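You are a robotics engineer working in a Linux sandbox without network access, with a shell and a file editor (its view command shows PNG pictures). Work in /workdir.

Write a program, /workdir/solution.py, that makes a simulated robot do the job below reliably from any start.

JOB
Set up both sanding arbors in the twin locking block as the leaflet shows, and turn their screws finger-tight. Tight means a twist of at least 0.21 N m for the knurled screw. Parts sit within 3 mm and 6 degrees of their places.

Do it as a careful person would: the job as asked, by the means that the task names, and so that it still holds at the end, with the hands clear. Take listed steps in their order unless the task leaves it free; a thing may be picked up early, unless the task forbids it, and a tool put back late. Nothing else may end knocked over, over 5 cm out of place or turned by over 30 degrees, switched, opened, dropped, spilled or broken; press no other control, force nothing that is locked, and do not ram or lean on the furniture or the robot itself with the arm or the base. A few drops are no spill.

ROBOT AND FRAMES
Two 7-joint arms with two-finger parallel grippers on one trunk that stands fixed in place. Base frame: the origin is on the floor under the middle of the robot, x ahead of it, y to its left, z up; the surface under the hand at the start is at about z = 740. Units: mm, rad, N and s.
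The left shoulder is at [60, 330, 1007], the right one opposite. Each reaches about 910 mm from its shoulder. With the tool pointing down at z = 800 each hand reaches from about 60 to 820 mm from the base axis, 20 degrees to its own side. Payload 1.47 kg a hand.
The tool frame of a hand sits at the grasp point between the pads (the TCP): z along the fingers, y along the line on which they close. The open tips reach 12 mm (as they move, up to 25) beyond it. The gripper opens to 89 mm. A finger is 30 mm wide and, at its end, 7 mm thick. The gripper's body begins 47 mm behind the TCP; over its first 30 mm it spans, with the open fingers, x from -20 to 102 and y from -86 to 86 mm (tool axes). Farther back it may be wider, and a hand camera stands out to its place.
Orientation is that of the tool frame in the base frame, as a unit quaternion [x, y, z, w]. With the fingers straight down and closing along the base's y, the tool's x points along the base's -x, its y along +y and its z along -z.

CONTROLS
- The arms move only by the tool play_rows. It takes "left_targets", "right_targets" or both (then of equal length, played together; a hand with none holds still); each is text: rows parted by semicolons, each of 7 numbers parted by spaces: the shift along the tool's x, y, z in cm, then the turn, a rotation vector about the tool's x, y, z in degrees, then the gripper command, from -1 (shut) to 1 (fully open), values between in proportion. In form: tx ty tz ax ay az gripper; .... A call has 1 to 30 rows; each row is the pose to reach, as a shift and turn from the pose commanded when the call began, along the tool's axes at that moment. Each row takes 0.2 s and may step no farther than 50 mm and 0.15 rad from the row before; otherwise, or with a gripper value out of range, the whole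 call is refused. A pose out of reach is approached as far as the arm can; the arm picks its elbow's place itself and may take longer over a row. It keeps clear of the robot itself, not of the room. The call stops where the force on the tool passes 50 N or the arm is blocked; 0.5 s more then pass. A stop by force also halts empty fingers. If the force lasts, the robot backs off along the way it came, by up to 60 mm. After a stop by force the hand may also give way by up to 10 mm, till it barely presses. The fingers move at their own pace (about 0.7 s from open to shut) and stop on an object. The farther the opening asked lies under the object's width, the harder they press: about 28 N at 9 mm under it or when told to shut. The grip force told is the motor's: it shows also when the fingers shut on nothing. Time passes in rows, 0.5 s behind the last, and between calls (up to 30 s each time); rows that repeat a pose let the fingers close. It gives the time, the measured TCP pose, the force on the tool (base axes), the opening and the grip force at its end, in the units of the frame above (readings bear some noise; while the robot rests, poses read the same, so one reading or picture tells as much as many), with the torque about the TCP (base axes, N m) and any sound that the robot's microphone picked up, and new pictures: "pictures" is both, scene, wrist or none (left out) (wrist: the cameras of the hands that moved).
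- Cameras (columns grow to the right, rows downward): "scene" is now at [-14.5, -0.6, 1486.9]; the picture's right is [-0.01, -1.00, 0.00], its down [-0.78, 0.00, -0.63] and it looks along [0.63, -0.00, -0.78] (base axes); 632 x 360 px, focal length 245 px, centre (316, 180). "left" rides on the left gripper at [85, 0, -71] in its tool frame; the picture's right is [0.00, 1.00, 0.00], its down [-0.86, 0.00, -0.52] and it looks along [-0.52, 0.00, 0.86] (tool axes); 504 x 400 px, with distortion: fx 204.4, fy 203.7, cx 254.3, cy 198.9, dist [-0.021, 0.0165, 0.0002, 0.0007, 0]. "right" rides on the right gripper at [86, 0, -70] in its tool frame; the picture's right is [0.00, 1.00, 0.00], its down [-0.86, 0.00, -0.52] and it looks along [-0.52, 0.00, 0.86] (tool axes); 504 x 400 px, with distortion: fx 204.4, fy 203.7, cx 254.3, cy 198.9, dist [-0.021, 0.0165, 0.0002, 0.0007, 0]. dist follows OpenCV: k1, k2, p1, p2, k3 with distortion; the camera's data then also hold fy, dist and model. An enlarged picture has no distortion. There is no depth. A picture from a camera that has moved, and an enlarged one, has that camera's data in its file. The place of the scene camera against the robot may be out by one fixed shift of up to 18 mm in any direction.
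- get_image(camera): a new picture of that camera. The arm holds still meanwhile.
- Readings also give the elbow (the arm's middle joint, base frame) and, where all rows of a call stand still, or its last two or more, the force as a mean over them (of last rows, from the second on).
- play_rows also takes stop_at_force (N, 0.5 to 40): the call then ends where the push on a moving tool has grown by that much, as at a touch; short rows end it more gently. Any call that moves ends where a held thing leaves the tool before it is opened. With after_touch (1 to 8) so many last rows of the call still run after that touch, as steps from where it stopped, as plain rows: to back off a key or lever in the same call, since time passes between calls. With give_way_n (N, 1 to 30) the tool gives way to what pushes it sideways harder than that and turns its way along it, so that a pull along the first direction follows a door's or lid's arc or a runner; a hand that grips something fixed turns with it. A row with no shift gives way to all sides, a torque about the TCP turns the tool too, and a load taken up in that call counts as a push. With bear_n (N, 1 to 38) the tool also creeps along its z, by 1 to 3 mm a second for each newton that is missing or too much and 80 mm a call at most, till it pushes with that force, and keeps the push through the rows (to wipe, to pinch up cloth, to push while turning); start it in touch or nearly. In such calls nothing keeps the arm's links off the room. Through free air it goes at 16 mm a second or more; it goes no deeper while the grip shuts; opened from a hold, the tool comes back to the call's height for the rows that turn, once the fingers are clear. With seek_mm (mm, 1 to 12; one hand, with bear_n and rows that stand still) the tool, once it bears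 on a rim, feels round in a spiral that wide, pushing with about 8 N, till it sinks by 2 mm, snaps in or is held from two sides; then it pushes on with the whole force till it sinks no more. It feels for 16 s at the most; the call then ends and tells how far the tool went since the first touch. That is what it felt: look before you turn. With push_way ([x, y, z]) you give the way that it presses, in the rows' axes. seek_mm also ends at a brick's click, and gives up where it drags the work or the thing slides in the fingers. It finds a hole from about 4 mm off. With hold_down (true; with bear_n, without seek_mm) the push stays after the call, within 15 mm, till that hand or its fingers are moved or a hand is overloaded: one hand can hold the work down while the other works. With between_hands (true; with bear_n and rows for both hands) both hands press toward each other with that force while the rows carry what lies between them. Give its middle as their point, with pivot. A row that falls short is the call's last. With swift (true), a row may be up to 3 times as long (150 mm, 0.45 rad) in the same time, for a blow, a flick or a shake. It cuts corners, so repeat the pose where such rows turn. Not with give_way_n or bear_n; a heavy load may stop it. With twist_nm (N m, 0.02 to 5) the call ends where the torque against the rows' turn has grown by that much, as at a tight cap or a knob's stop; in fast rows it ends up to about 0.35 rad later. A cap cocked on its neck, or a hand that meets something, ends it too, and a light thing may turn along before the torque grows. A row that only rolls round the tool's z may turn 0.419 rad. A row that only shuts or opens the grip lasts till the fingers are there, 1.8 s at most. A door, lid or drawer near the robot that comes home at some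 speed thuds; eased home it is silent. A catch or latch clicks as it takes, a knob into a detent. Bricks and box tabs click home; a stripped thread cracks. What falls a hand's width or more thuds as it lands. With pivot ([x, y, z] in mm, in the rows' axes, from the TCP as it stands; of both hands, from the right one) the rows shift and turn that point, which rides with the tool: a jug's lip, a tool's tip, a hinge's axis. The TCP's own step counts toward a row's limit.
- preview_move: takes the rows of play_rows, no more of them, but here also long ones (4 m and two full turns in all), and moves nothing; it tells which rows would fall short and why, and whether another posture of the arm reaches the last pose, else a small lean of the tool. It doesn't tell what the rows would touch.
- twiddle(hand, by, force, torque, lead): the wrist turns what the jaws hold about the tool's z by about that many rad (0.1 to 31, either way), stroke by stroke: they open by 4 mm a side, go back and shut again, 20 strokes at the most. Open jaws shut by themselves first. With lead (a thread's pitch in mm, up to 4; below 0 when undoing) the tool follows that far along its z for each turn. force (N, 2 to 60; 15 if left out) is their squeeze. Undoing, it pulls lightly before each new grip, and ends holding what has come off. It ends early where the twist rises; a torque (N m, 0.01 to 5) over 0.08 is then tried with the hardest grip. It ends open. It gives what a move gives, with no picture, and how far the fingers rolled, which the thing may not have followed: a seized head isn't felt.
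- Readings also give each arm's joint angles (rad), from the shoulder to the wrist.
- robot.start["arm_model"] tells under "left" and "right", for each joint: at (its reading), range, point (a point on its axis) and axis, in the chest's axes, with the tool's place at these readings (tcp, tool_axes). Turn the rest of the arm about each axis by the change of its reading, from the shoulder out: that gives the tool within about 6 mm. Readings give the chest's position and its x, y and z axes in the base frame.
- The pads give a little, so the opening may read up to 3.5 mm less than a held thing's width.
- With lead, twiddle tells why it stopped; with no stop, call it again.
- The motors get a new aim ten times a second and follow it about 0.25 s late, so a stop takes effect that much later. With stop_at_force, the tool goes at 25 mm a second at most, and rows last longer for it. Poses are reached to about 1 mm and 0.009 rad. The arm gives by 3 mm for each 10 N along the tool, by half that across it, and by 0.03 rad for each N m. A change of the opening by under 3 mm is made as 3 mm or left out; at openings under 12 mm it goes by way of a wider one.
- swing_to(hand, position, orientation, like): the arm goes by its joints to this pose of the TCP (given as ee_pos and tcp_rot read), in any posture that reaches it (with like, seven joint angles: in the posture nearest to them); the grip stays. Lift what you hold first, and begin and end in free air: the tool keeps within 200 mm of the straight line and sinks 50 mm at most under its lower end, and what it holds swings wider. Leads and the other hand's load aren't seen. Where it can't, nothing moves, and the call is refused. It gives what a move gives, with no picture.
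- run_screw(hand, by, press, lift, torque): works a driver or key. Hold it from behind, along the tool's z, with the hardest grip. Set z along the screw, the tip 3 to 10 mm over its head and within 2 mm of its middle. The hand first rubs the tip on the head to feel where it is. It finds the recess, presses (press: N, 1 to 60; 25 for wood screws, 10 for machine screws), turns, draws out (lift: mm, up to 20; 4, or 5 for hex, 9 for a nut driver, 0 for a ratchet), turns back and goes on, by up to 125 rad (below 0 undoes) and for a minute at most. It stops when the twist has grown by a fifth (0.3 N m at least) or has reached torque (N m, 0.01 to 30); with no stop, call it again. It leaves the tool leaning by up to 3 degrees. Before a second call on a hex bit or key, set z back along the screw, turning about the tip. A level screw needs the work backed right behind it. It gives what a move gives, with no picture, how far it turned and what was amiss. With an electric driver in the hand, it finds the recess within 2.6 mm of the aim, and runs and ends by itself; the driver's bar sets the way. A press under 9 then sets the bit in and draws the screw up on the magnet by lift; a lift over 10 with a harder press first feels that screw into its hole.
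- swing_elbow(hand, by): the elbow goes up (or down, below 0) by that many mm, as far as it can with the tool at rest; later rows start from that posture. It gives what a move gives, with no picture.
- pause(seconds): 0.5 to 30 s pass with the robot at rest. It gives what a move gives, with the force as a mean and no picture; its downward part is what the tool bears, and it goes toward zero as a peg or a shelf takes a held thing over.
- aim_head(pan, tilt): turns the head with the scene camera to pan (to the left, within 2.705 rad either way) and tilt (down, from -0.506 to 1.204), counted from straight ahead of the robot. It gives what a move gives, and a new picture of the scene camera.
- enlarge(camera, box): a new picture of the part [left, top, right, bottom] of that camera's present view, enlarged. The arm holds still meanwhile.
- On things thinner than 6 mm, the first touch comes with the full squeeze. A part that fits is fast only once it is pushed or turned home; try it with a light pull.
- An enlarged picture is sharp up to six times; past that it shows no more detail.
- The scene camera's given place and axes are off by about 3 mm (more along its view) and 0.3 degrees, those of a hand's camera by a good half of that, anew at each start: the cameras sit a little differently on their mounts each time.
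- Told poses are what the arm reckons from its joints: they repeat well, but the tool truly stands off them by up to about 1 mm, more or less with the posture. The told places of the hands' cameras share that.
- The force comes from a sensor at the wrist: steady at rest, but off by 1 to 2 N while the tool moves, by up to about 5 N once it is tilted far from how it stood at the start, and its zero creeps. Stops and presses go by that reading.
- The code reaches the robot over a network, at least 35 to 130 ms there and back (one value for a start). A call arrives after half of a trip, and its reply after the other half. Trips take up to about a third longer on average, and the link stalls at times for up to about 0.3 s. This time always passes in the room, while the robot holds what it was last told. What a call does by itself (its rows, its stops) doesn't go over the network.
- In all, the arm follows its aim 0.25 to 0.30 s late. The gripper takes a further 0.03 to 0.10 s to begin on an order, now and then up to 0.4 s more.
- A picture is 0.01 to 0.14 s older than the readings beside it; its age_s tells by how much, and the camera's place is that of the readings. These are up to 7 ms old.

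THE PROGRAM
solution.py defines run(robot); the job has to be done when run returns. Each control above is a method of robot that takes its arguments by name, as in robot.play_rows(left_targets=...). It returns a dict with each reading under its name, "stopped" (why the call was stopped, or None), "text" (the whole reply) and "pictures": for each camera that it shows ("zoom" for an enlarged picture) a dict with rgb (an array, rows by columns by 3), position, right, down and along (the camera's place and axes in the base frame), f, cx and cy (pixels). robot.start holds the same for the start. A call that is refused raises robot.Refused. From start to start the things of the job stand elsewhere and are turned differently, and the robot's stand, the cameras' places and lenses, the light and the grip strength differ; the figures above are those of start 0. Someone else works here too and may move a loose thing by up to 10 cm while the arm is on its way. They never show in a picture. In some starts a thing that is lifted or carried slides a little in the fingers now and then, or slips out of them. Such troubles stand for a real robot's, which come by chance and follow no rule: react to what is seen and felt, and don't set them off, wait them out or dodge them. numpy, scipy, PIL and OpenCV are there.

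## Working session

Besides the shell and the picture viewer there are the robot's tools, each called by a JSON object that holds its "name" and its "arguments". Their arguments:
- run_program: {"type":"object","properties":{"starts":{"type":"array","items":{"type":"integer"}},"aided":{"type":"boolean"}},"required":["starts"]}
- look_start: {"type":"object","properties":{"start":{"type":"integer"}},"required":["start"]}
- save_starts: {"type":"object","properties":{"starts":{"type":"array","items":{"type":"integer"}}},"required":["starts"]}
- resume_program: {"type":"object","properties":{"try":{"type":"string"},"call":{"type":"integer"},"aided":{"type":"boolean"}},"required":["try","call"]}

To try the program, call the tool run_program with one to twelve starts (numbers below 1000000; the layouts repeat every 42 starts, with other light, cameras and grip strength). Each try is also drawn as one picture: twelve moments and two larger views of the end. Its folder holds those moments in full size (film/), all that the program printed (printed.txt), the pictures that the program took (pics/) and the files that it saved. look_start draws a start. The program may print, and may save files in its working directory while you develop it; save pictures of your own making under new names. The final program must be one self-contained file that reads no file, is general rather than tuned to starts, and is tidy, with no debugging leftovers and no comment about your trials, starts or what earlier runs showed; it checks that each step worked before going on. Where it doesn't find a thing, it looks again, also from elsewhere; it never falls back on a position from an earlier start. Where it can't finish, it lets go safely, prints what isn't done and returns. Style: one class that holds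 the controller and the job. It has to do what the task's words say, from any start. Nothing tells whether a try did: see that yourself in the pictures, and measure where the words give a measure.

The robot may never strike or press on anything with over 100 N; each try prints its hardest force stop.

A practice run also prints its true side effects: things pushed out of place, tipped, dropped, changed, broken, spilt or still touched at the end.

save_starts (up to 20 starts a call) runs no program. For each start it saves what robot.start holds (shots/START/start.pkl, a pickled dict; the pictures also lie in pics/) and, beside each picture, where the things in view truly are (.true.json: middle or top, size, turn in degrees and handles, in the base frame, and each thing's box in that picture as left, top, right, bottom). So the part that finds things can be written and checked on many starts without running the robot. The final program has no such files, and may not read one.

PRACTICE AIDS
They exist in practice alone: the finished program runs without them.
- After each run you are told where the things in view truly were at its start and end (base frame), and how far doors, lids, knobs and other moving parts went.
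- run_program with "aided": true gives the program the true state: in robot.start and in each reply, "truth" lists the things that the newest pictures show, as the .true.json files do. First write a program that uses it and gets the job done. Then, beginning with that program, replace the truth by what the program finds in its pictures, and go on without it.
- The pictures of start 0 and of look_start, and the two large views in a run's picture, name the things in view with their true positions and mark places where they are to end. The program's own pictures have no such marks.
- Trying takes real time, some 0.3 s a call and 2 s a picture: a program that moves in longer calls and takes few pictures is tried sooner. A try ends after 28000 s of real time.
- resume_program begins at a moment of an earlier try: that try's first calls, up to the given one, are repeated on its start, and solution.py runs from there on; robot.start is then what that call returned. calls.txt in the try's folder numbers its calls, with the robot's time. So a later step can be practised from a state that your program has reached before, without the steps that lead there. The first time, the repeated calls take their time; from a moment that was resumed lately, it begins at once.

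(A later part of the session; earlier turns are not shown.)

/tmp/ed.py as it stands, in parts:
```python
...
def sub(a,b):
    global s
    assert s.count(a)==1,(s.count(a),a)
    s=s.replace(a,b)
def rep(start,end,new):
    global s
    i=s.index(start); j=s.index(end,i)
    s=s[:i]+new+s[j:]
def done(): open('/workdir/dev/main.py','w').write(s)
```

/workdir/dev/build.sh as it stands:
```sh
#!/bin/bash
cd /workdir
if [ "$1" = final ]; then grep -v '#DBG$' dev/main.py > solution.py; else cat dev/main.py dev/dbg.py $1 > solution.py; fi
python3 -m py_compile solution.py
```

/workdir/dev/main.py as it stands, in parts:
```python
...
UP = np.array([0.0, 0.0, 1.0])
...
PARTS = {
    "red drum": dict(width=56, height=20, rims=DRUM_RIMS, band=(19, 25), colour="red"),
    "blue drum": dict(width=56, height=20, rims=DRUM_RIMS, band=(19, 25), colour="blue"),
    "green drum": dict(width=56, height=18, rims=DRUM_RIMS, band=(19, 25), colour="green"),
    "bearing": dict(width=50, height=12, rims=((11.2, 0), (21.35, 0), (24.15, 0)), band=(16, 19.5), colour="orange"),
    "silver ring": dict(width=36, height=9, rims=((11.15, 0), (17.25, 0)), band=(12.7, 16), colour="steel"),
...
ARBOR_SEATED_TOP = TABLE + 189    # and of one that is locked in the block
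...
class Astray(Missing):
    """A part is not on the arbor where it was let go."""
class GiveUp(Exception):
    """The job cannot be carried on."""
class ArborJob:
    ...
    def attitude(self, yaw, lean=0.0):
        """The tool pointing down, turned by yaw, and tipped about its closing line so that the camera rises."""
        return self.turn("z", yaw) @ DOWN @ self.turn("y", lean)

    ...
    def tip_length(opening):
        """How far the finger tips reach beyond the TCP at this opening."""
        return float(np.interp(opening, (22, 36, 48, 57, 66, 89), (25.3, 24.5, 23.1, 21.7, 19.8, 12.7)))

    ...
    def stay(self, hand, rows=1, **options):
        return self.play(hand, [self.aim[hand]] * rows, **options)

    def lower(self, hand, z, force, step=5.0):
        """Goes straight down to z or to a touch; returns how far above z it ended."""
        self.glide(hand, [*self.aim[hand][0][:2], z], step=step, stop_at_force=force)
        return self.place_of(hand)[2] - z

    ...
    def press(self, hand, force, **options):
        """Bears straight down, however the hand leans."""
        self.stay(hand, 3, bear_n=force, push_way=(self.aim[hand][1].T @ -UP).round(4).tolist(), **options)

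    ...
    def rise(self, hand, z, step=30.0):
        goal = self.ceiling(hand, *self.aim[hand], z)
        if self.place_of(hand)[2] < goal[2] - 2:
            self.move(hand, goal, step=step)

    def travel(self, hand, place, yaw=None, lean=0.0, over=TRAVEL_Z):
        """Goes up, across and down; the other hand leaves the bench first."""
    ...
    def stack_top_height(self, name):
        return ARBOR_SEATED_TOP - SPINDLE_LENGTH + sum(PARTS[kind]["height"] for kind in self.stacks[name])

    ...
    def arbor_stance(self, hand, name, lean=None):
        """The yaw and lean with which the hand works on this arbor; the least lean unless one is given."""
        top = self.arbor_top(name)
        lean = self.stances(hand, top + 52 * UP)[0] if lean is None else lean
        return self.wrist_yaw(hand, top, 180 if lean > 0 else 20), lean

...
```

```bash
cd /workdir && sed -n 800,1150p dev/main.py
```

```text
        for thing in self.things:
            if thing is not ignoring:
                radius = 20 if thing["kind"] == "arbor" else PARTS[thing["kind"]]["width"] / 2
                distances.append(self.post_distance(points, thing["top"], radius, thing["top"][2]))
        if ignoring is None or ignoring["kind"] != "screw":
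            distances.append(self.stand_distance(points, "screw", [55, 20], SCREW_STAND_HEIGHT))
        return float(np.min(distances))

    @classmethod
    @cache
    def hand_points(cls, opening):
        """Points on the undersides of the fingers, linkage, body and camera, in the tool frame."""
        inner, knuckle = opening / 2, 60 + 0.3 * opening
        slabs = ((-15, 15, inner, inner + 7, cls.tip_length(opening)), (-15, 15, inner, inner + 15, 6),
                 (-12, 12, inner, inner + 22, -8), (-12, 12, inner, inner + 36, -28), (-7, 7, 40, knuckle, -42),
                 (-24, 24, 0, 54, -46), (-38, 38, 0, 54, -85), (-60, -35, 0, 24, -85), (68, 112, 0, 17, -50),
                 (37, 70, 0, 7, -85), (-48, 48, 0, 62, -135), (-60, 60, 55, 62, -250))
        points = [(x, sign * y, z) for x0, x1, y0, y1, z in slabs for sign in (1, -1)
                  for x in np.linspace(x0, x1, int((x1 - x0) / 8) + 2)
                  for y in np.linspace(y0, y1, int((y1 - y0) / 8) + 2)]
        return np.array(points)

    def grip_place(self, kind, top, rot):
        """The TCP for taking a part with the finger tips just short of its underside.
        A leaning hand takes it nearer the tips' lower corner."""
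        part = PARTS[kind]
        short = 3.0 if part["height"] > 15 else 1.3
        tip = self.tip_length(part["width"])
        contact = rot @ [-np.clip(25 * rot[2, 0], -5, 5), 0.0, tip - 6]
        lowest = -tip * rot[2, 2] + 15 * abs(rot[2, 0])
        return np.array([*(top - contact)[:2], top[2] - part["height"] + lowest + short])

    def grasp_merit(self, hand, thing, place, yaw, lean, opening):
        """How good a grasp is: by the room round the hand, the reach, the camera's view and earlier failures."""
        rot = self.attitude(yaw, lean)
        room = self.clearance(self.hand_points(opening) @ rot.T + place, thing)
        eye = place + rot @ self.mount[hand]["place"] + 48 * UP
        failures = sum(1.0 if hand == other and abs(yaw - old) < 25 else 0.4
                       for other, old, top in self.failed_grasps if np.linalg.norm(top - thing["top"]) < 12)
        return (min(room, 12) + 3 * min(room - 4, 0) + min(self.spare_reach(hand, place + 160 * UP, rot) - 8, 0)
                - 30 * self.is_hidden(eye, thing["top"], 8) - 15 * failures)

    def grasp_rolls(self, hand, thing):
        """The rolls of the wrist to choose from; a lying screw is taken across its axis."""
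        if thing["kind"] != "lying screw":
            return np.arange(10, 345, 7.5)
        heading = np.degrees(np.arctan2(*thing["axis"][1::-1]))
        rolls = SIDE[hand] * (heading + np.array([0, 180]) - self.wrist_yaw(hand, thing["top"], 0)) % 360
        return rolls[(rolls > 10) & (rolls < 345)]

    def plan_grasp(self, hand, thing, name):
        """The best way for this hand to take a part to this arbor: (merit, yaw, lean, opening)."""
        plans = []
        for lean in LEANS if thing["kind"] == "lying screw" else self.stances(hand, self.arbor_top(name) + 52 * UP):
            cost = 6 + abs(lean) / 4 if lean else 0
            if plans and max(plans)[0] > 12 - cost:
                break
            for roll in self.grasp_rolls(hand, thing):
                yaw = self.wrist_yaw(hand, thing["top"], roll)
                place = self.grip_place(thing["kind"], thing["top"], self.attitude(yaw, lean))
                for spare in (14, 9):
                    opening = PARTS[thing["kind"]]["width"] + spare
                    merit = self.grasp_merit(hand, thing, place, yaw, lean, opening)
                    plans.append((merit - cost - abs(roll - 20) / 70 - (14 - spare) / 2.5, yaw, lean, opening))
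        return max(plans)

    # ------------------------------------------------------------------- arbors

    def flats_yaw(self, view, top):
        """The direction in which the flats of an arbor's flanges face, and how clearly they show."""
        toward = np.degrees(np.arctan2(*(view["eye"] - top)[1::-1]))
        yaws, along = toward + np.arange(-75, 75.1, 1.0), np.linspace(-9.5, 9.5, 20)
        normals = np.stack([np.cos(np.radians(yaws)), np.sin(np.radians(yaws)), 0 * yaws], 1)
        tangents = np.cross(UP, normals)
        pixel = self.pixel_size(view, top - 90 * UP)
        offsets = 21.0 + np.arange(-2.5, 2.5, pixel / 2)
        scores = np.zeros(len(yaws))
        for depth in (86.0, 89.0, 98.0, 101.0):
            points = (top - depth * UP + normals[:, None, None] * offsets[:, None]
                      + tangents[:, None, None] * along[:, None, None])
            values = self.sample(view, points.reshape(-1, len(offsets), 3))[0].reshape(len(yaws), len(along), -1, 3)
            slope = gaussian_filter1d(values, 2.0, axis=2, order=1)
            ends = [np.linalg.norm(piece.mean(1), axis=2) for piece in np.split(slope, 4, axis=1)]
            scores += (np.minimum(np.linalg.norm(slope.mean(1), axis=2), 1.5 * np.min(ends, 0)) ** 2).sum(1)
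        scores = gaussian_filter1d(scores, 1.5)
        best = int(np.argmax(scores))
        rival = scores[np.abs(yaws - yaws[best]) > 15].max()
        return (yaws[best] + 90) % 180 - 90, float(scores[best] / rival)

    def look_at_arbor(self, hand, top):
        """Measures an arbor's top and the turn of its flats from close by."""
        self.opening[hand] = 60.0
        sights = []
        for roll in (15, 50):
            yaw = self.wrist_yaw(hand, top, roll)
            place = self.drawn_in(hand, top + self.turn("z", yaw) @ [-25.0, 0.0, 50.0])
            self.travel(hand, place, yaw, over=place[2])
            view = self.picture(hand, top - 42 * UP, 115)
            fit = self.locate(view, top, 12, SPINDLE_RIMS, z_doubt=4.0, least=0.4)
            if fit is None:
                raise Missing("the arbor is not where it was")
            sights.append((*self.flats_yaw(view, fit[0]), fit[0]))
            self.log("flats", sights[-1])  #DBG
            if sights[-1][1] > 3:
                break
        flats, _, top = max(sights, key=lambda sight: sight[1])
        return top, flats

    def plan_carry(self, hand, arbor, name, twist):
        """The yaw for gripping an arbor, and the lean, with which the hand reaches the socket once turned by twist."""
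        top, goal = arbor["top"], self.arbor_top(name)
        plans = []
        for lean in OUTWARD_LEANS:
            for roll in np.arange(15, 290, 5):
                yaw = self.wrist_yaw(hand, top, roll)
                if 15 <= SIDE[hand] * (yaw + twist - self.wrist_yaw(hand, goal, 0)) <= 290:
                    ends = ((top, self.attitude(yaw, lean)), (goal, self.attitude(yaw + twist, lean)))
                    spare = min(self.spare_reach(hand, np.array([*end[:2], TRAVEL_Z]), rot) for end, rot in ends)
                    room = min(self.clearance(self.hand_points(50.0) @ rot.T + end - ARBOR_GRIP * UP, arbor)
                               for end, rot in ends)
                    plans.append((min(spare, 25) + 3 * min(room - 8, 0) - lean / 3 - roll / 100, yaw, lean))
        self.log("carry plan", max(plans))  #DBG
        return max(plans)[1:]

    def next_arbor(self, name):
        """The arbor that stands loose in this socket, else the one that is easiest to reach."""
        if not self.search(lambda: self.known("arbor")):
            raise GiveUp("no arbor is to be seen")
        return min(self.known("arbor"), key=lambda arbor: (
            np.linalg.norm((arbor["top"] - self.sockets[name])[:2]) > 20,
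            np.linalg.norm(arbor["top"] - self.shoulder[self.nearer_hand(arbor["top"])])))

    def seat_arbor(self, name):
        arbor = self.next_arbor(name)
        hand = self.nearer_hand(arbor["top"])
        if hand not in self.camera_error:
            self.calibrate(hand, arbor["top"])
            self.measure_sockets(hand)
        self.rise(hand, TRAVEL_Z)
        arbor["top"], flats = self.look_at_arbor(hand, arbor["top"])
        top, socket = arbor["top"], self.sockets[name]
        twist = (self.block_yaw() - flats + 90) % 180 - 90
        yaw, lean = self.plan_carry(hand, arbor, name, twist)
        self.log("carry", yaw, lean, twist)  #DBG
        self.opening[hand] = 50.0
        self.travel(hand, top + 45 * UP, yaw, lean, over=top[2] + 45)
        self.descend(hand, top - ARBOR_GRIP * UP)
        self.grasp(hand, 22, yaw, lean)
        self.held[hand]["grip_depth"] = ARBOR_GRIP
        self.things = [thing for thing in self.things if thing is not arbor]
        self.rise(hand, TRAVEL_Z, step=15)
        if self.follow_arbor(hand) < ARBOR_GRIP - 10:
            raise Setback("the arbor hangs too low in the fingers to pass over the block")
        self.travel(hand, np.array([*socket[:2], TRAVEL_Z]), yaw + twist, lean)
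        self.insert_arbor(hand, socket, yaw + twist, lean)
        self.set_fingers(hand, 50.0)
        self.check_arbor(hand, name)

    def follow_arbor(self, hand):
        """Looks whether the held arbor has slid down in the fingers; returns its top's height over the TCP."""
        held = self.held[hand]
        self.stay(hand)
        view = self.picture(hand, self.place_of(hand) + 12 * UP, 66)
        top = self.locate_over(view, view["tcp"], np.arange(-22, ARBOR_GRIP + 5, 2), SPINDLE_RIMS)
        if top is not None:
            depth = (top - view["tcp"])[2]
            held.update(place=held["place"] + (held["grip_depth"] - depth) * UP, grip_depth=depth)
        self.log("arbor in hand", top is not None and top - view["tcp"])  #DBG
        return held["grip_depth"]

    def insert_arbor(self, hand, socket, yaw, lean):
        """Lowers the held arbor into the socket; where its flange stops on the pocket's edge, feels round and turns."""
        for twist in (0, 0, 4, -4, 9, -9):
            seated = ARBOR_SEATED_TOP - self.follow_arbor(hand)
            above = min(self.place_of(hand)[2] + 3, TRAVEL_Z - 6)
            self.glide(hand, [*socket[:2], above], yaw + twist, lean, twist_nm=0.4)
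            if self.lower(hand, seated - 4, 12) > 6:
                self.log("arbor stuck", self.place_of(hand)[2] - seated)  #DBG
                self.press(hand, 9, seek_mm=3)
            gap = self.place_of(hand)[2] - seated
            self.log("arbor left", twist, gap)  #DBG
            if gap < 2:
                return
        if gap > 50:
            raise Setback("the arbor does not go into its socket")

    def check_arbor(self, hand, name):
        seated = self.arbor_top(name)
        self.rise(hand, self.place_of(hand)[2] + ARBOR_GRIP + 50)
        self.stay(hand)
        view = self.picture(hand, seated + 10 * UP, 66)
        top = self.locate_over(view, seated, np.arange(-2, 31, 2), SPINDLE_RIMS)
        self.log("arbor seated", top is not None and top - seated)  #DBG
        if top is None:
            raise Missing("the arbor does not stand in its socket")
        if top[2] > seated[2] + 4:
            self.things.append(dict(kind="arbor", top=top, score=1.0))
            raise Setback("the arbor has not gone down into its pocket")

    # ---------------------------------------------------------------- measuring

    def calibrate(self, hand, top):
        """Finds how the hand's camera truly sits by looking at one spindle from several sides."""
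        self.rise(hand, TRAVEL_Z)
        self.opening[hand] = 60.0
        sights = []
        for roll, height in ((20, 90), (20, 38), (75, 38), (130, 38), (130, 90)):
            self.travel(hand, self.drawn_in(hand, top + height * UP), self.wrist_yaw(hand, top, roll), over=top[2] + 36)
            self.stay(hand)
            view = self.picture(hand, top, 45)
            fit = self.locate(view, top, 9, SPINDLE_RIMS, z_doubt=2.5, least=0.45)
            if fit:
                sights.append((view, fit[0] - view["eye"]))

        def residuals(values):
            misses = []
            for view, ray in sights:
                ray = Rotation.from_rotvec(view["rot"] @ values[3:6]).apply(ray)
                miss = top + values[6:] - view["eye"] - view["rot"] @ values[:3] - ray
                range_miss = miss @ ray / (ray @ ray) * ray
                misses.extend((miss - range_miss) / 0.15 + range_miss / 1.0)
            return np.r_[misses, values[:3] / 2.0, values[3:6] / 0.004, values[8] / 0.5]

        result = least_squares(residuals, np.zeros(9), loss="soft_l1", x_scale=[1] * 3 + [0.01] * 3 + [1] * 3)
        self.log("calib", hand, result.x[:3], np.degrees(result.x[3:6]), top + result.x[6:], result.fun.round(1))  #DBG
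        if len(sights) < 4 or np.abs(result.fun).max() > 10:
            raise Missing("the arbor is not where it was")
        self.camera_error[hand] = result.x[:6]

    def measure_sockets(self, hand):
        for name, socket in list(self.sockets.items()):
            self.travel(hand, socket + 130 * UP, *self.arbor_stance(hand, name))
            fit = self.locate(self.picture(hand, socket, 70), socket, 8, SOCKET_RIMS, least=0.3)
            if fit:
                self.sockets[name] = fit[0]

    def stack_top_height(self, name):
        return ARBOR_SEATED_TOP - SPINDLE_LENGTH + sum(PARTS[kind]["height"] for kind in self.stacks[name])

    def arbor_top(self, name):
        return np.array([*self.sockets[name][:2], ARBOR_SEATED_TOP])

    def arbor_stance(self, hand, name, lean=None):
        """The yaw and lean with which the hand works on this arbor; the least lean unless one is given."""
        top = self.arbor_top(name)
        lean = self.stances(hand, top + 52 * UP)[0] if lean is None else lean
        return self.wrist_yaw(hand, top, 180 if lean > 0 else 20), lean

    def look_down_on(self, hand, name):
        self.rise(hand, ARBOR_SEATED_TOP + 52)
        self.opening[hand] = 66.0
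        self.travel(hand, self.arbor_top(name) + 52 * UP, *self.arbor_stance(hand, name))
        self.stay(hand)

    def measure_spindle(self, hand, name):
        """Notes where this hand sees the spindle's top, or the hole of the washer on it."""
        capped = "washer" in self.stacks[name]
        top = self.arbor_top(name)
        self.look_down_on(hand, name)
        lift = (self.stack_top_height(name) - top[2]) * UP if capped else np.zeros(3)
        view = self.picture(hand, top + lift, 48)
        fit = self.locate(view, top + lift, 6, PARTS["washer"]["rims"] if capped else SPINDLE_RIMS, least=0.25)
        if fit is None:
            raise Setback(f"the top of arbor {name} is not to be seen")
        self.spindles[hand][name] = fit[0] - lift
        self.log("spindle", hand, name, fit[0])  #DBG

    # -------------------------------------------------------------- loose parts

    def choose(self, name, kind):
        """The hand, and the part of this kind, with which the grasp is easiest."""
        if not self.search(lambda: self.known(kind)):
            raise GiveUp(f"no {kind} is to be seen")
        choices = []
        for hand in SIDE:
            for thing in self.known(kind):
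                own_side = SIDE[hand] * self.in_block_frame(thing["top"])[1]
                merit = self.plan_grasp(hand, thing, name)[0] + min(own_side / 30, 1) + min(own_side + 90, 0) / 5
                merit += 40 * min(thing["score"] - 0.6, 0)
                choices.append((merit, hand, thing))
        return max(choices, key=lambda choice: choice[0])[1:]

    def approach(self, hand, thing, name):
        """Brings the open hand over a part as it is best taken; returns the yaw and lean."""
        _, yaw, lean, self.opening[hand] = self.plan_grasp(hand, thing, name)
        self.log("plan", thing["kind"], hand, self.plan_grasp(hand, thing, name))  #DBG
        rot = self.attitude(yaw, lean)
        grip = self.grip_place(thing["kind"], thing["top"], rot)
        self.failed_grasps.append((hand, yaw, thing["top"]))
        self.cross(hand, self.ceiling(hand, grip, rot, TRAVEL_Z - 20), yaw, lean)
        self.move(hand, grip + 100 * UP, yaw, lean)
        self.descend(hand, grip + 48 * UP, step=8)
        return yaw, lean

    def is_fallen_screw(self, thing):
        in_stand = any(np.linalg.norm(thing["top"] - top) < 5 for top in self.stands.get("screw", ()))
        return thing["kind"].endswith("screw") and not in_stand

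    def study_screw(self, hand, thing, overview):
        """Finds out from two more sides how a screw lies that is not in its stand."""
        middle, views = thing.get("head", thing["top"]), [overview]
        for roll in (100, 200):
            self.travel(hand, self.drawn_in(hand, [*middle[:2], TRAVEL_Z - 20]), self.wrist_yaw(hand, middle, roll))
            self.stay(hand)
            if self.sees(hand, middle):
                views.append(self.picture(hand, middle, 90))
        thing.update(self.fit_screw(views, middle, 0.6))
        self.log("STUDY", len(views), thing)  #DBG
        return views

    def measure_part(self, hand, thing, kind, earlier_views):
        """Updates a part's place, and the way it lies, from a picture taken close by."""
        middle = thing.get("head", thing["top"])
        view = self.picture(hand, middle, PARTS[kind]["width"] + (42 if earlier_views else 25))
        if earlier_views:
            thing.update(self.fit_screw([view, *earlier_views], middle, 0.4))
            self.log("SCREW", thing)  #DBG
            if thing["score"] < 0.3:
                raise Missing("the screw is no longer there")
        if kind == "washer":
            cupped = self.match_rims(view, middle, 9, PARTS["upturned washer"]["rims"], 0.63)
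            thing["kind"] = "upturned washer" if cupped else "washer"
        if thing["kind"] in RIMMED:
            fit = self.locate(view, thing["top"], 9, PARTS[thing["kind"]]["rims"])
            if fit is None:
                raise Missing(f"the {kind} is no longer there")
            thing["top"] = fit[0]

    def take_part(self, hand, kind, last, name):
        """Picks a part up, and notes how it looks in the fingers while it still stands on its place."""
        self.rise(hand, TRAVEL_Z)
        self.opening[hand] = 89.0
        self.travel(hand, self.drawn_in(hand, [*last[:2], TRAVEL_Z]))
        overview = self.picture(hand, last, 290)
        self.take_stock(overview, last, np.array([140.0, 160.0]))
        thing = min(self.known(kind), key=lambda other: np.linalg.norm(other["top"] - last), default=None)
        if thing is None or np.linalg.norm((thing["top"] - last)[:2]) > 25:
            raise Setback(f"the {kind} is no longer there")
        views = self.study_screw(hand, thing, overview) if self.is_fallen_screw(thing) else []
        yaw, lean = self.approach(hand, thing, name)
        self.measure_part(hand, thing, kind, views)
        if thing["kind"] == "lying screw":
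            askew = (np.degrees(np.arctan2(*thing["axis"][1::-1])) - yaw + 90) % 180 - 90
            if abs(askew) > 20:
                raise Setback("the screw lies otherwise than it seemed")
            yaw += askew
        part = PARTS[thing["kind"]]
        grip = self.grip_place(thing["kind"], thing["top"], self.attitude(yaw, lean))
        self.move(hand, grip + 46 * UP, yaw, lean)
        self.descend(hand, grip)
        self.grasp(hand, part.get("grip", part["width"]), yaw, lean, soft="drum" in kind)
```

```bash
cd /workdir && sed -n 1150,1500p dev/main.py
```

```text
        self.grasp(hand, part.get("grip", part["width"]), yaw, lean, soft="drum" in kind)
        self.failed_grasps.pop()
        self.things = [other for other in self.things if other is not thing]
        self.note_held(hand, thing["kind"], thing["top"], thing.get("axis", UP))
        if thing["kind"] in RIMMED and self.sees(hand, thing["top"]):
            held = self.held[hand]
            seen, tipped = self.view_held(hand, thing["kind"], held["seen"])
            held.update(seen=seen, bias=held["bias"] + (seen - held["seen"]) * [1, 0, 1], tipped=tipped)

    def note_held(self, hand, kind, top, axis):
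        """Notes where the held part's top will be seen in the tool frame, and the lean that stands it upright."""
        place, rot = self.pose(hand)
        bias = SQUEEZED_BIAS if "drum" in kind else HELD_BIAS
        self.held[hand].update(kind=kind, seen=rot.T @ (top - place) * [1, 0, 1] + bias, bias=bias, tipped=0.0,
                               upright=float(np.degrees(np.arctan2(axis @ rot[:, 0], -axis @ rot[:, 2]))))

    def turn_over(self, giver, name, kind):
        """Passes an upturned part to the other hand, which takes it from its true top; returns that hand."""
        taker, held, part = OTHER[giver], self.held[giver], PARTS[kind]
        lean = self.arbor_stance(taker, name)[1]
        rooms = {hand: MEETING + [0, 110 * SIDE[hand], 0] for hand in SIDE}
        block = self.block_middle()
        spare_places = [np.array([block[0] - 140, block[1] + y, TABLE + 25]) for y in range(-120, 121, 40)]
        spare_place = max(spare_places, key=lambda place: self.clearance(place[None], None))
        self.park(taker)
        self.rise(giver, TRAVEL_Z, step=25)
        self.opening[taker] = part["width"] + 14
        try:
            for hand in (giver, taker):
                self.move(hand, rooms[hand], 90 * SIDE[hand])
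                self.move(hand, rooms[hand], 90 * SIDE[hand], 90 + (held["lean"] if hand == giver else 0))
            self.move(giver, MEETING)
            place, rot = self.pose(giver)
            frame = self.attitude(90 * SIDE[taker], 90) @ self.turn("z", -90 * SIDE[taker]) @ DOWN.T
            length = SCREW_LENGTH if kind == "screw" else part["height"]
            face = place + rot @ (held["seen"] - held["bias"]) + length * frame[:, 2]
            grip = face + frame @ self.grip_place(kind, np.zeros(3), self.attitude(0, lean))
            self.move(taker, rooms[taker], rot=frame @ self.attitude(0, lean))
            self.move(taker, grip + 35 * frame[:, 2], step=20)
            self.stay(taker)
            self.glide(taker, grip, step=5, stop_at_force=5)
            self.log("handover miss", self.place_of(taker) - grip)  #DBG
            self.dbg_scene()  #DBG
            if np.linalg.norm(self.place_of(taker) - grip) > 2.5:
                raise Setback("the hands do not meet")
            self.grasp(taker, part["width"], self.wrist_yaw(taker, spare_place), lean)
            self.held[taker]["place"] = spare_place
            self.note_held(taker, kind, face, frame[:, 2])
            self.set_fingers(giver, held["opening"])
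        finally:
            self.part_hands(rooms)
        return taker

    def part_hands(self, rooms):
        """Draws the hands apart after they have met, and turns them upright."""
        level = [hand for hand in SIDE if self.aim[hand][1][2, 2] > -0.7]
        for hand in level:
            with suppress(Slipped):
                self.move(hand, rooms[hand], step=20)
        for hand in level:
            with suppress(Slipped):
                self.move(hand, rooms[hand], rot=self.attitude(90 * SIDE[hand], 90))
            with suppress(Slipped):
                self.move(hand, rooms[hand], 90 * SIDE[hand])
        if not any(self.held.values()):
            raise Slipped("it slipped out of the fingers")

    def view_held(self, hand, kind, expected):
        """The middle of a held part's top in the tool frame, and how far the part has tipped in the fingers."""
        part = PARTS[kind]
        self.stay(hand)
        place, rot = self.pose(hand)
        view = self.picture(hand, place + rot @ expected - part["height"] / 3 * UP, part["width"] + 22)
        fit = self.locate(view, view["tcp"] + view["rot"] @ expected, 6, part["rims"], 2.0, 3.0)
        if fit is None:
            self.log("NOT SEEN IN HAND")  #DBG
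            raise Setback(f"the {kind} sits badly in the fingers")
        top = view["rot"].T @ (fit[0] - view["tcp"])
        tipped = float(np.degrees(np.arcsin(np.cross(UP, fit[1]) @ view["rot"][:, 1])))
        self.log("held", kind, "expected", expected, "seen", top, "tilt", tipped, round(fit[2], 2))  #DBG
        return top, tipped

    def fetch(self, name, kind):
        """Picks up a part for this arbor; returns the hand that has it."""
        hand, thing = self.choose(name, kind)
        if hand not in self.camera_error:
            self.calibrate(hand, self.arbor_top("A" if hand == "left" else "B"))
        if name not in self.spindles[hand] or kind == "screw":
            self.measure_spindle(hand, name)
        self.take_part(hand, kind, thing["top"], name)
        if "upturned" in self.held[hand]["kind"]:
            self.spindles[OTHER[hand]].setdefault(name, self.spindles[hand][name])
            hand = self.turn_over(hand, name, kind)
        return hand

    def line_up(self, hand, name, kind, mouth, length):
        """Brings the held part's lower end just over the mouth; returns the TCP's height over that end."""
        held = self.held[hand]
        steep = abs(held["upright"]) > 36
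        yaw, lean = self.arbor_stance(hand, name, held["upright"] if steep else held["lean"])
        over = TRAVEL_Z + 80 if steep else TRAVEL_Z - 15
        self.rise(hand, over, step=25)
        self.travel(hand, self.arbor_top(name) + (64 if kind == "screw" else 52) * UP, yaw, lean, over=over)
        seen, tipped = (held["seen"], 0.0) if steep else self.view_held(hand, kind, held["seen"])
        tipped -= held["tipped"]
        self.log("moved in hand", seen - held["seen"], tipped)  #DBG
        if np.linalg.norm(seen - held["seen"]) < 0.8 and abs(tipped) < 1.5:
            seen, tipped = held["seen"], 0.0
        end = self.attitude(yaw, lean - tipped) @ (seen - held["bias"]) - length * UP
        self.move(hand, mouth - end + 7 * UP, yaw, lean - tipped, step=20)
        return -end[2]

    def slide_on(self, hand, name, kind):
        """Lowers the held part down the spindle; feels for the way in, and turns the part where it binds."""
        spindle, seat = self.spindles[hand][name], self.stack_top_height(name)
        seated = seat + self.line_up(hand, name, kind, spindle, PARTS[kind]["height"])
        entered = max(1.5, ARBOR_SEATED_TOP - 7 - seat)
        gap = self.lower(hand, seated - 1.5, 7) - 1.5
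        self.log("left", gap)  #DBG
        for _ in range(2):
            if gap > entered:
                self.press(hand, 7, seek_mm=3)
                gap = self.place_of(hand)[2] - seated
                self.log("left after seek", gap)  #DBG
        if gap > entered + 1:
            raise Setback(f"the {kind} does not go onto the spindle")
        for twist in (15, 8, 15, 8):
            if gap > 2 and kind != "washer":
                self.swivel(hand, spindle, SIDE[hand] * twist)
                gap = self.lower(hand, seated - 1.5, 8, step=3) - 1.5
                self.log("left after twist", gap)  #DBG

    def press_home(self, hand, name, kind):
        """Sets the finger tips on the newest part, either side of the spindle, and feels that it is down."""
        spindle = self.spindles[hand][name]
        top = self.stack_top_height(name) + PARTS[kind]["height"]
        yaw, lean = self.arbor_stance(hand, name)
        self.opening[hand] = 27.0
        rot, tip = self.attitude(yaw, lean), self.tip_length(27.0)
        tips = np.array([*(tip * rot[:2, 2]), tip * rot[2, 2] - 15 * abs(rot[2, 0])])
        self.travel(hand, spindle + 26 * UP - tips, yaw, lean)
        self.stay(hand)
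        gap = self.lower(hand, top - tips[2] - 5, 5) - 5
        self.log("touch", kind, gap, self.state[hand + "_ft_force"])  #DBG
        for force in (12, 24, 36, 36, 36):
            if gap > 1.8:
                self.press(hand, force)
                gap = self.place_of(hand)[2] + tips[2] - top
                self.log("pressed", force, gap)  #DBG
        self.rise(hand, ARBOR_SEATED_TOP + 52, step=20)
        if gap < -3.5:
            raise Astray(f"the {kind} is not on the spindle")
        if gap > 2.5:
            raise GiveUp(f"the {kind} is stuck on arbor {name}")

    def check_washer(self, hand, name):
        top = np.array([*self.spindles[hand][name][:2], self.stack_top_height(name) + PARTS["washer"]["height"]])
        self.look_down_on(hand, name)
        view = self.picture(hand, top, 60)
        fit = self.locate(view, top, 12, PARTS["washer"]["rims"])
        self.log("washer", fit and fit[0] - top, self.looks_like(view, top, "washer"))  #DBG
        if self.looks_like(view, top, "washer") < 0.4:
            raise Astray("the washer is not on the spindle")
        if fit is None or np.linalg.norm(fit[0] - top) > 2.5:
            raise Setback("the washer sits askew")

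    def put_on(self, name, kind):
        """Puts a part on an arbor and checks that it is there; a check that was cut short is only made again."""
        if not self.placed_by:
            hand = self.fetch(name, kind)
            with suppress(Slipped):
                self.slide_on(hand, name, kind)
            self.set_fingers(hand, PARTS[kind]["width"] + 12)
            self.placed_by = hand
        self.rise(self.placed_by, ARBOR_SEATED_TOP + 52, step=20)
        if kind == "washer":
            self.check_washer(self.placed_by, name)
        else:
            self.press_home(self.placed_by, name, kind)
        self.stacks[name].append(kind)

    # ------------------------------------------------------------------- screws

    def start_screw(self, name):
        """Stands a screw in the arbor's threaded hole."""
        hand = self.fetch(name, "screw")
        washer = np.array([*self.spindles[hand][name][:2], self.stack_top_height(name)])
        with suppress(Slipped):
            touching = washer[2] + self.line_up(hand, name, "screw", washer, SCREW_LENGTH)
            depth = 16 - self.lower(hand, touching - 16, 5, step=3)
            self.log("screw depth", depth)  #DBG
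            for _ in range(2):
                if depth < 10:
                    self.press(hand, 6, seek_mm=3)
                    depth = touching - self.place_of(hand)[2]
                    self.log("screw depth after seek", depth)  #DBG
            if depth < 8:
                raise Setback("the screw does not go into its hole")
        self.set_fingers(hand, 42.0)
        self.placed_by = hand
        self.rise(hand, washer[2] + 70 + 90 * abs(self.aim[hand][1][2, 0]), step=15)

    def screw_stance(self, hand, name):
        """The yaw from which the wrist can make a whole stroke clockwise over this arbor, and the lean that it needs."""
        above = self.arbor_top(name) + 68 * UP
        yaw = self.wrist_yaw(hand, above, 180) + STROKE / 2
        lean = self.least_lean(hand, above, yaw, 5)
        return yaw if lean else self.wrist_yaw(hand, above, 145 if hand == "left" else 60), lean

    def find_screw_head(self, hand, name):
        """The middle of the head of the screw in this arbor, or None."""
        washer = np.array([*self.sockets[name][:2], self.stack_top_height(name)])
        yaw, lean = self.screw_stance(hand, name)
        above = self.drawn_in(hand, washer + 68 * UP, [self.attitude(yaw, lean)])
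        self.rise(hand, above[2], step=15)
        self.opening[hand] = 44.0
        for turn in (0.0, -50.0):
            self.travel(hand, above, yaw + turn, lean, over=above[2])
            self.stay(hand)
            view = self.picture(hand, washer + 21 * UP, 60)
            top = self.locate_over(view, washer, np.arange(15, 31, 1.5), PARTS["screw"]["rims"])
            if top is not None and self.looks_like(view, top, "screw") > 0.5:
                return top
        return None

    def grip_screw(self, hand):
        """Shuts the fingers on the head of a screw that stays in its arbor."""
        self.grasp(hand, PARTS["screw"]["width"], self.yaw_of(hand), 0.0)
        self.held[hand] = None

    def turn_screw(self, hand, top, degrees):
        """Turns the gripped screw clockwise; returns the twist about its axis as the turn ends, in N m."""
        self.swivel(hand, top, -degrees)
        shift = np.cross((self.place_of(hand) - top) / 1000, self.state[hand + "_ft_force"])
        self.log("   twist", self.state[hand + "_torque"][2], shift[2], self.state[hand + "_grip_width"])  #DBG
        return abs(self.state[hand + "_torque"][2] + shift[2])

    def firm_up(self, hand, top):
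        """Turns the screw on with the full grip for as far as fingers can; returns the twist it took, in N m."""
        self.grip_screw(hand)
        twists = []
        while len(twists) < 10 and sum(twist > FIRM_NM for twist in twists) < 2:
            twists.append(self.turn_screw(hand, top, STROKE / 10))
        self.swivel(hand, top, 4)
        self.set_fingers(hand, 44.0)
        self.log("FIRM", np.round(twists, 2).tolist())  #DBG
        return sorted(twists)[-2]

    def run_down(self, hand):
        """Twiddles the screw in with the upright hand; returns whether it has begun to resist."""
        self.state = self.robot.twiddle(hand=hand, by=31, force=15, torque=SNUG_NM, lead=THREAD_PITCH)
        self.aim[hand], self.opening[hand] = self.pose(hand), self.state[hand + "_grip_width"]
        self.dbg_state(hand, self.state.get("fingers rolled"))  #DBG
        self.log("TWIDDLE", self.state.get("fingers rolled"), self.state.get("strokes"), self.state["stopped"])  #DBG
        return bool(self.state["stopped"])

    def run_down_leaning(self, hand, top):
        """The same for a leaning hand, which has to swing round the screw's axis instead of its own."""
        place, rot = self.aim[hand]
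        for _ in range(8):
            self.grip_screw(hand)
            twist = self.turn_screw(hand, top, STROKE)
            self.set_fingers(hand, 44.0)
            if twist > RESISTING_NM:
                return True
            self.swivel(hand, top, STROKE)
            self.move(hand, place, rot=rot)
        return False

    def fasten(self, name):
        """Starts a screw unless one is there, runs it down, and turns it until it has been felt to be tight twice."""
        hand = self.nearer_hand(self.arbor_top(name))
        yaw, lean = self.screw_stance(hand, name)
        if not self.placed_by:
            self.start_screw(name)
        snug, felt_tight = False, 0
        for _ in range(12):
            top = self.find_screw_head(hand, name)
            if top is None:
                raise Astray("the screw is not in the arbor")
            grip = self.grip_place("screw", top, self.attitude(yaw, lean))
            self.move(hand, grip + 25 * UP, yaw, lean)
            self.lower(hand, grip[2], 6)
            if not snug:
                snug = self.run_down_leaning(hand, top) if lean else self.run_down(hand)
                continue
            twist = self.firm_up(hand, top)
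            snug = twist > RESISTING_NM
            felt_tight += (twist > TIGHT_NM) + (twist > FIRM_NM)
            if felt_tight >= 2:
                if top[2] > self.stack_top_height(name) + PARTS["screw"]["height"] + 3.5:
                    raise GiveUp(f"the screw of arbor {name} is tight before its head is down")
                return self.rise(hand, TRAVEL_Z, step=15)
        raise Setback("the screw does not get tight")

    # ------------------------------------------------------------------ the job

    def recover(self, setback):
        """Sets down what is still held, and looks over the table again if things may lie elsewhere now."""
        carrying = [hand for hand in SIDE if self.held[hand]]
        for hand in carrying:
            self.put_back(hand)
        if carrying or isinstance(setback, Missing):
            self.survey()

    def attempt(self, name, kind):
        setback = self.placed_by = None
        for _ in range(12):
            try:
                self.recover(setback)
                self.log("=== STEP", name, kind)  #DBG
                for hand in SIDE:
                    if self.is_tangled(hand, 1.5):
                        self.untangle(hand)
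                if kind == "arbor":
                    return self.seat_arbor(name)
                return self.fasten(name) if kind == "screw" else self.put_on(name, kind)
            except (Setback, self.robot.Refused) as trouble:
                setback = trouble
                if isinstance(trouble, Astray):
                    self.placed_by = None
                self.log("SETBACK", repr(setback))  #DBG
                self.dbg_scene()  #DBG
        raise GiveUp(f"the {kind} for arbor {name}: {setback}")

    def stand_clear(self):
        for hand in SIDE:
            with suppress(Setback, self.robot.Refused):
                if self.held[hand]:
                    self.put_back(hand)
                self.park(hand)

    def run(self):
        self.to_do = [("B", "arbor"), ("A", "arbor"), *RECIPE, ("A", "screw"), ("B", "screw")]
        try:
            for hand in SIDE:
                self.untangle(hand)
            if not self.search(lambda: self.sockets):
                raise GiveUp("the locking block is not to be seen")
            self.search(lambda: "arbor" in self.stands and "screw" in self.stands)
            while self.to_do:
                self.attempt(*self.to_do[0])
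                self.to_do.pop(0)
        except (GiveUp, Setback, self.robot.Refused) as trouble:
            print(f"Stopped: {trouble}. Not done: " + ", ".join(f"{kind} on {name}" for name, kind in self.to_do))
        self.stand_clear()
        self.dbg_scene()  #DBG


def run(robot):
    ArborJob(robot).run()
```

```bash
cd /workdir && cat /tmp/ed.py; cat dev/sum.sh; grep -h -E "pressed|touch " runs/02[89]_*/log.txt runs/03[012]_*/log.txt | awk '{$1=""; print}' | grep -B1 pressed | head -80
```

```text
import re
s=open('/workdir/dev/main.py').read()
def sub(a,b):
    global s
    assert s.count(a)==1,(s.count(a),a)
    s=s.replace(a,b)
def rep(start,end,new):
    global s
    i=s.index(start); j=s.index(end,i)
    s=s[:i]+new+s[j:]
def done(): open('/workdir/dev/main.py','w').write(s)
#!/bin/bash
for d in /workdir/runs/$1_start*; do echo "== $(basename $d)"; grep "SETBACK\|FIRM\|SOUND\|arbor twist\|passed its limit\|STUDY\|handover" $d/log.txt | cut -c1-150; head -3 $d/printed.txt; done
 touch bearing 1.89 [0.2, -0.1, 0.1]
 pressed 12 1.79
--
 touch silver ring 1.89 [0.2, -0.4, 0.4]
 pressed 12 1.79
--
 touch silver ring 26.39 [-0.3, -0.6, 0.2]
 pressed 12 25.79
 pressed 24 10.79
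 pressed 36 -2.11
 touch green drum 24.99 [-0.6, -0.5, -0.7]
 pressed 12 22.69
 pressed 24 19.79
 pressed 36 15.99
 pressed 36 14.59
 pressed 36 10.79
--
 touch green drum 1.89 [-0.1, -0.6, 0.6]
 pressed 12 1.69
```

```bash
cd /workdir && cat dev/dbg.py dev/probe.py; ls runs | tail -30
```

```text
np.set_printoptions(precision=2, suppress=True, linewidth=250, legacy='1.25')
_L = open('log.txt', 'w')
def _log(self, *a):
    print('[%d]' % self.state.get('clock', 0), *[round(float(x), 2) if isinstance(x, (float, np.floating)) else x for x in a], file=_L); _L.flush()
def _st(self, h, opt):
    r = self.state
    self.log('  .', h[0], r[h + '_ee_pos'], 'yaw %.0f' % self.yaw_of(h), 'F', r[h + '_ft_force'], 'Tz', r[h + '_torque'][2], 'w', r[h + '_grip_width'], r[h + '_gripper_force'], 'j', np.round(r[h + '_joint angles'], 1).tolist(), opt or '', (r['stopped'] or '')[:130], r.get('sound', '') or r.get('heard', ''))
    for k in r:
        if k not in _keys:
            _keys.add(k); self.log('  . newkey', k, str(r[k])[:80].replace('\n', ' '))
    for l in r['text'].split('\n'):
        if any(w in l for w in ('sound', 'heard', 'thud', 'click', 'crack')): self.log('SOUND', l)
_keys = set()
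_n = [0]
def _pic(self, h, t):
    _n[0] += 1; self.log('  . pic', _n[0], h)
def _scene(self):
    c = self.robot.get_image(camera='scene')['pictures']['scene']
    v = np.array([560, 0, 800.]) - c['position']; z = v @ c['along']
    u, w = c['cx'] + c['f'] * (v @ c['right']) / z, c['cy'] + c['f'] * (v @ c['down']) / z
    self.robot.enlarge(camera='scene', box=[int(u - 110), int(w - 62), int(u + 110), int(w + 62)]); _n[0] += 1
ArborJob.log = _log; ArborJob.dbg_state = _st; ArborJob.dbg_pic = _pic; ArborJob.dbg_scene = _scene

class Probe(ArborJob):
    def __init__(self, robot, opening, errors=None, sockets=None):
        self.robot = robot
        st = dict(robot.start); pics = {h: robot.get_image(camera=h)['pictures'][h] for h in SIDE}
        self.state = robot.pause(seconds=0.5)
        self.aim = {h: self.pose(h) for h in SIDE}
        self.opening = dict(opening); self.held = {h: None for h in SIDE}
        self.roll_zero = {'left': -2.4, 'right': -2.4}
        self.shoulder = {h: np.array([60, 330 * SIDE[h], 1007.]) for h in SIDE}
        self.mount = {}
        for hand in SIDE:
            picture = pics[hand]; place, rot = self.pose(hand)
            axes = np.array([picture["right"], picture["down"], picture["along"]], float)
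            self.mount[hand] = dict(place=rot.T @ (np.array(picture["position"]) - place), axes=axes @ rot,
                    f=picture["f"], cx=picture["cx"], cy=picture["cy"], size=picture["rgb"].shape[1::-1])
        self.camera_error = {h: np.r_[e[:3], np.radians(e[3:])] for h, e in (errors or {}).items()}
        self.table_colour = {h: np.array([150., 115, 90]) for h in SIDE}
        self.sockets = sockets or {'A': np.array([598., 49, 828]), 'B': np.array([598., -82.5, 828])}
        self.spindles = {hand: {} for hand in SIDE}
        self.stacks = {"A": [], "B": []}
        self.overviews = []; self.things = []; self.stands = {}; self.to_do = []; self.failed_grasps = []
        self.placed_by = None
029_start28
029_start29
030_start144
030_start25
030_start62
030_start63
030_start67
031_start104
031_start109
031_start186
031_start64
031_start65
031_start66
031_start68
031_start69
031_start70
031_start71
032_start113
032_start84
032_start85
032_start87
032_start88
032_start89
032_start90
032_start91
032_start92
032_start94
032_start95
032_start96
033_start90
```

```bash
cd /workdir && cat > /tmp/e1.py <<'EOF'
exec(open('/tmp/ed.py').read())
sub('''        entered = max(1.5, ARBOR_SEATED_TOP - 7 - seat)
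''','''        entered = max(1.5, ARBOR_SEATED_TOP - (7 if "drum" in kind else 13) - seat)
''')
rep('''    def press_home(self, hand, name, kind):''','''    def check_washer''','''    def feel_part(self, hand, name, kind):
        """Sets the finger tips on the newest part, either side of the spindle; returns how far it stands proud."""
        top = self.stack_top_height(name) + PARTS[kind]["height"]
        yaw, lean = self.arbor_stance(hand, name)
        self.opening[hand] = 27.0
        rot, tip = self.attitude(yaw, lean), self.tip_length(27.0)
        tips = np.array([*(tip * rot[:2, 2]), tip * rot[2, 2] - 15 * abs(rot[2, 0])])
        self.travel(hand, self.spindles[hand][name] + 26 * UP - tips, yaw, lean)
        self.stay(hand)
        return self.lower(hand, top - tips[2] - 5, 5) - 5

    def press_home(self, hand, name, kind):
        """Feels whether the newest part is down, and presses on it while it is not."""
        gap = self.feel_part(hand, name, kind)
        self.log("touch", kind, gap, self.state[hand + "_ft_force"])  #DBG
        for force, slack in ((12, 1.8), (24, 2.4), (36, 2.4), (36, 2.4)):
            if gap > slack:
                self.press(hand, force)
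                self.rise(hand, ARBOR_SEATED_TOP + 52, step=20)
                gap = self.feel_part(hand, name, kind)
                self.log("pressed", force, gap)  #DBG
        self.rise(hand, ARBOR_SEATED_TOP + 52, step=20)
        if gap < -3.5:
            raise Astray(f"the {kind} is not on the spindle")
        if gap > 2.4:
            raise GiveUp(f"the {kind} is stuck on arbor {name}")

''')
done()
EOF
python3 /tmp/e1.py
grep -n -B25 -A12 "SETBACK" runs/032_start113/log.txt | cut -c1-220 | head -90
```

```text
90-[78]   . l [596.8, -83.8, 957.6] yaw 142 F [0.0, 0.1, -0.5] Tz 0.0 w 59.9 0.1 j [0.9, 0.6, -0.3, 1.3, 0.2, 1.0, -0.1]   
91-[78]   . pic 13 left
92-[78] locate [597.23 -83.65 828.  ] -> (array([598.74, -82.89, 828.  ]), array([ 0., -0.,  1.]), 0.9375) [0.92]
93-[79]   . l [596.9, -83.2, 1009.9] yaw 142 F [0.4, -0.3, -0.3] Tz 0.0 w 59.9 0.0 j [0.9, 0.6, -0.3, 1.2, 0.2, 1.2, -0.1]   
94-[84]   . l [527.2, 265.2, 971.2] yaw 8 F [-0.2, 0.2, 0.1] Tz 0.0 w 59.9 0.1 j [0.4, 0.0, -0.3, 2.0, 0.0, 1.1, -2.9]   
95-[85]   . l [527.1, 263.9, 971.1] yaw 8 F [-0.2, -0.1, 0.3] Tz 0.0 w 59.9 0.0 j [0.4, 0.0, -0.3, 2.0, 0.0, 1.1, -2.9]   
96-[85]   . pic 14 left
97-[85] locate [552. 268. 921.] -> (array([554.67, 269.15, 920.56]), array([-0., -0.,  1.]), 0.8854166666666666) [0.9, 0.89, 0.88]
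98-[85] flats (27.211999804027442, 5.7121797684114854, array([554.67, 269.15, 920.56]))
99-[85] carry plan (19.6, 132.9882541705675, 12.0)
100-[85] carry 132.99 12.0 -26.99
101-[92]   . l [554.8, 268.2, 966.1] yaw 133 F [-0.1, 0.2, -0.2] Tz 0.0 w 50.0 0.0 j [0.4, -0.0, -0.3, 2.1, 0.2, 0.9, -0.8]   
102-[92]   . l [554.5, 269.5, 965.8] yaw 133 F [0.0, 0.2, 0.0] Tz 0.0 w 50.0 0.0 j [0.4, -0.0, -0.3, 2.1, 0.2, 0.9, -0.8]   
103-[97]   . l [554.5, 268.8, 894.6] yaw 133 F [0.0, 0.2, -0.1] Tz 0.0 w 50.0 0.1 j [0.4, 0.1, -0.3, 2.2, 0.3, 0.7, -0.9] {'stop_at_force': 7}  
104-[98]   . l [554.4, 268.7, 894.9] yaw 133 F [-0.2, -0.3, -0.1] Tz 0.01 w 21.6 27.7 j [0.4, 0.1, -0.3, 2.2, 0.3, 0.7, -0.9]   
105-[98] grasp 22 21.6 27.7
106-[101]   . l [554.2, 269.6, 1009.6] yaw 133 F [-0.1, 0.0, -6.4] Tz 0.0 w 21.6 28.0 j [0.3, -0.0, -0.3, 2.0, 0.2, 1.0, -0.8]   
107-[102]   . l [554.4, 269.3, 1009.8] yaw 133 F [-0.1, -0.1, -6.3] Tz 0.0 w 21.6 27.9 j [0.3, -0.0, -0.3, 2.0, 0.2, 1.0, -0.8]   
108-[102]   . pic 15 left
109-[102] locate_over [-1.4   1.26 26.16] 0.92 0.78
110-[102] arbor in hand [-1.4   1.26 26.16]
111-[104]   . l [582.4, 48.5, 1010.2] yaw 116 F [-0.1, 0.7, 0.0] Tz 0.0 w 0.0 19.5 j [0.6, 0.3, -0.2, 1.6, 0.2, 1.1, -0.8]  stopped in row 8 (left hand): the held thing left the tool; the commanded pose is now the measur
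112-[104]   . newkey heard thud
113-[104]   . newkey stopped in row 8 (left hand) the held thing left the tool; the commanded pose is now the measured one
114-[104] SOUND heard: thud
115:[104] SETBACK Slipped('it slipped out of the fingers')
116-[109]   . l [518.2, 183.1, 1100.3] yaw 2 F [-0.2, 0.4, 0.0] Tz 0.01 w 88.8 0.1 j [0.4, 0.0, -0.1, 1.6, 0.0, 1.5, -2.8]   
117-[109]   . l [518.3, 182.8, 1100.3] yaw 2 F [-0.1, 0.2, -0.1] Tz 0.0 w 88.8 0.2 j [0.4, 0.0, -0.1, 1.6, 0.0, 1.5, -2.8]   
118-[109]   . pic 17 left
119-[112]   . r [517.5, -215.8, 1101.0] yaw -6 F [0.0, 0.2, -0.1] Tz -0.01 w 88.8 0.0 j [0.3, -0.0, -0.0, 1.7, -0.0, 1.5, -2.8]   
120-[113]   . r [517.2, -216.7, 1100.7] yaw -6 F [-0.1, 0.0, 0.0] Tz 0.0 w 88.8 0.1 j [0.3, -0.0, -0.0, 1.7, -0.0, 1.5, -2.8]   
121-[113]   . pic 18 right
122-[113] stock [('arbor', [635.0, 311.0], 0.89), ('bearing', [453.0, 160.0], 0.98), ('silver ring', [419.0, 14.0], 0.99), ('washer', [495.0, 53.0], 0.99), ('washer', [646.0, 156.0], 0.94), ('silver ring', [416.0, -72.0]
123-[113] stock [('red drum', [447.0, -303.0], 1.0), ('blue drum', [447.0, -212.0], 0.99), ('green drum', [536.0, -313.0], 0.99), ('silver ring', [413.0, -72.0], 1.0), ('silver ring', [493.0, -112.0], 0.99), ('silver rin
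124-[113] === STEP B arbor
125-[118]   . l [610.6, 305.5, 971.2] yaw 13 F [-0.2, 0.1, -0.3] Tz 0.0 w 59.9 0.0 j [0.2, 0.3, -0.2, 1.7, 0.1, 1.2, -2.9]   
126-[119]   . l [610.4, 305.2, 971.4] yaw 13 F [-0.3, 0.2, -0.1] Tz 0.0 w 59.9 0.0 j [0.2, 0.3, -0.2, 1.7, 0.1, 1.2, -2.9]   
127-[119]   . pic 19 left
```

```bash
cd /workdir && cp dev/main.py dev/main_v8.py && dev/build.sh && tail -5 solution.py
```

```text
    c = self.robot.get_image(camera='scene')['pictures']['scene']
    v = np.array([560, 0, 800.]) - c['position']; z = v @ c['along']
    u, w = c['cx'] + c['f'] * (v @ c['right']) / z, c['cy'] + c['f'] * (v @ c['down']) / z
    self.robot.enlarge(camera='scene', box=[int(u - 110), int(w - 62), int(u + 110), int(w + 62)]); _n[0] += 1
ArborJob.log = _log; ArborJob.dbg_state = _st; ArborJob.dbg_pic = _pic; ArborJob.dbg_scene = _scene
```

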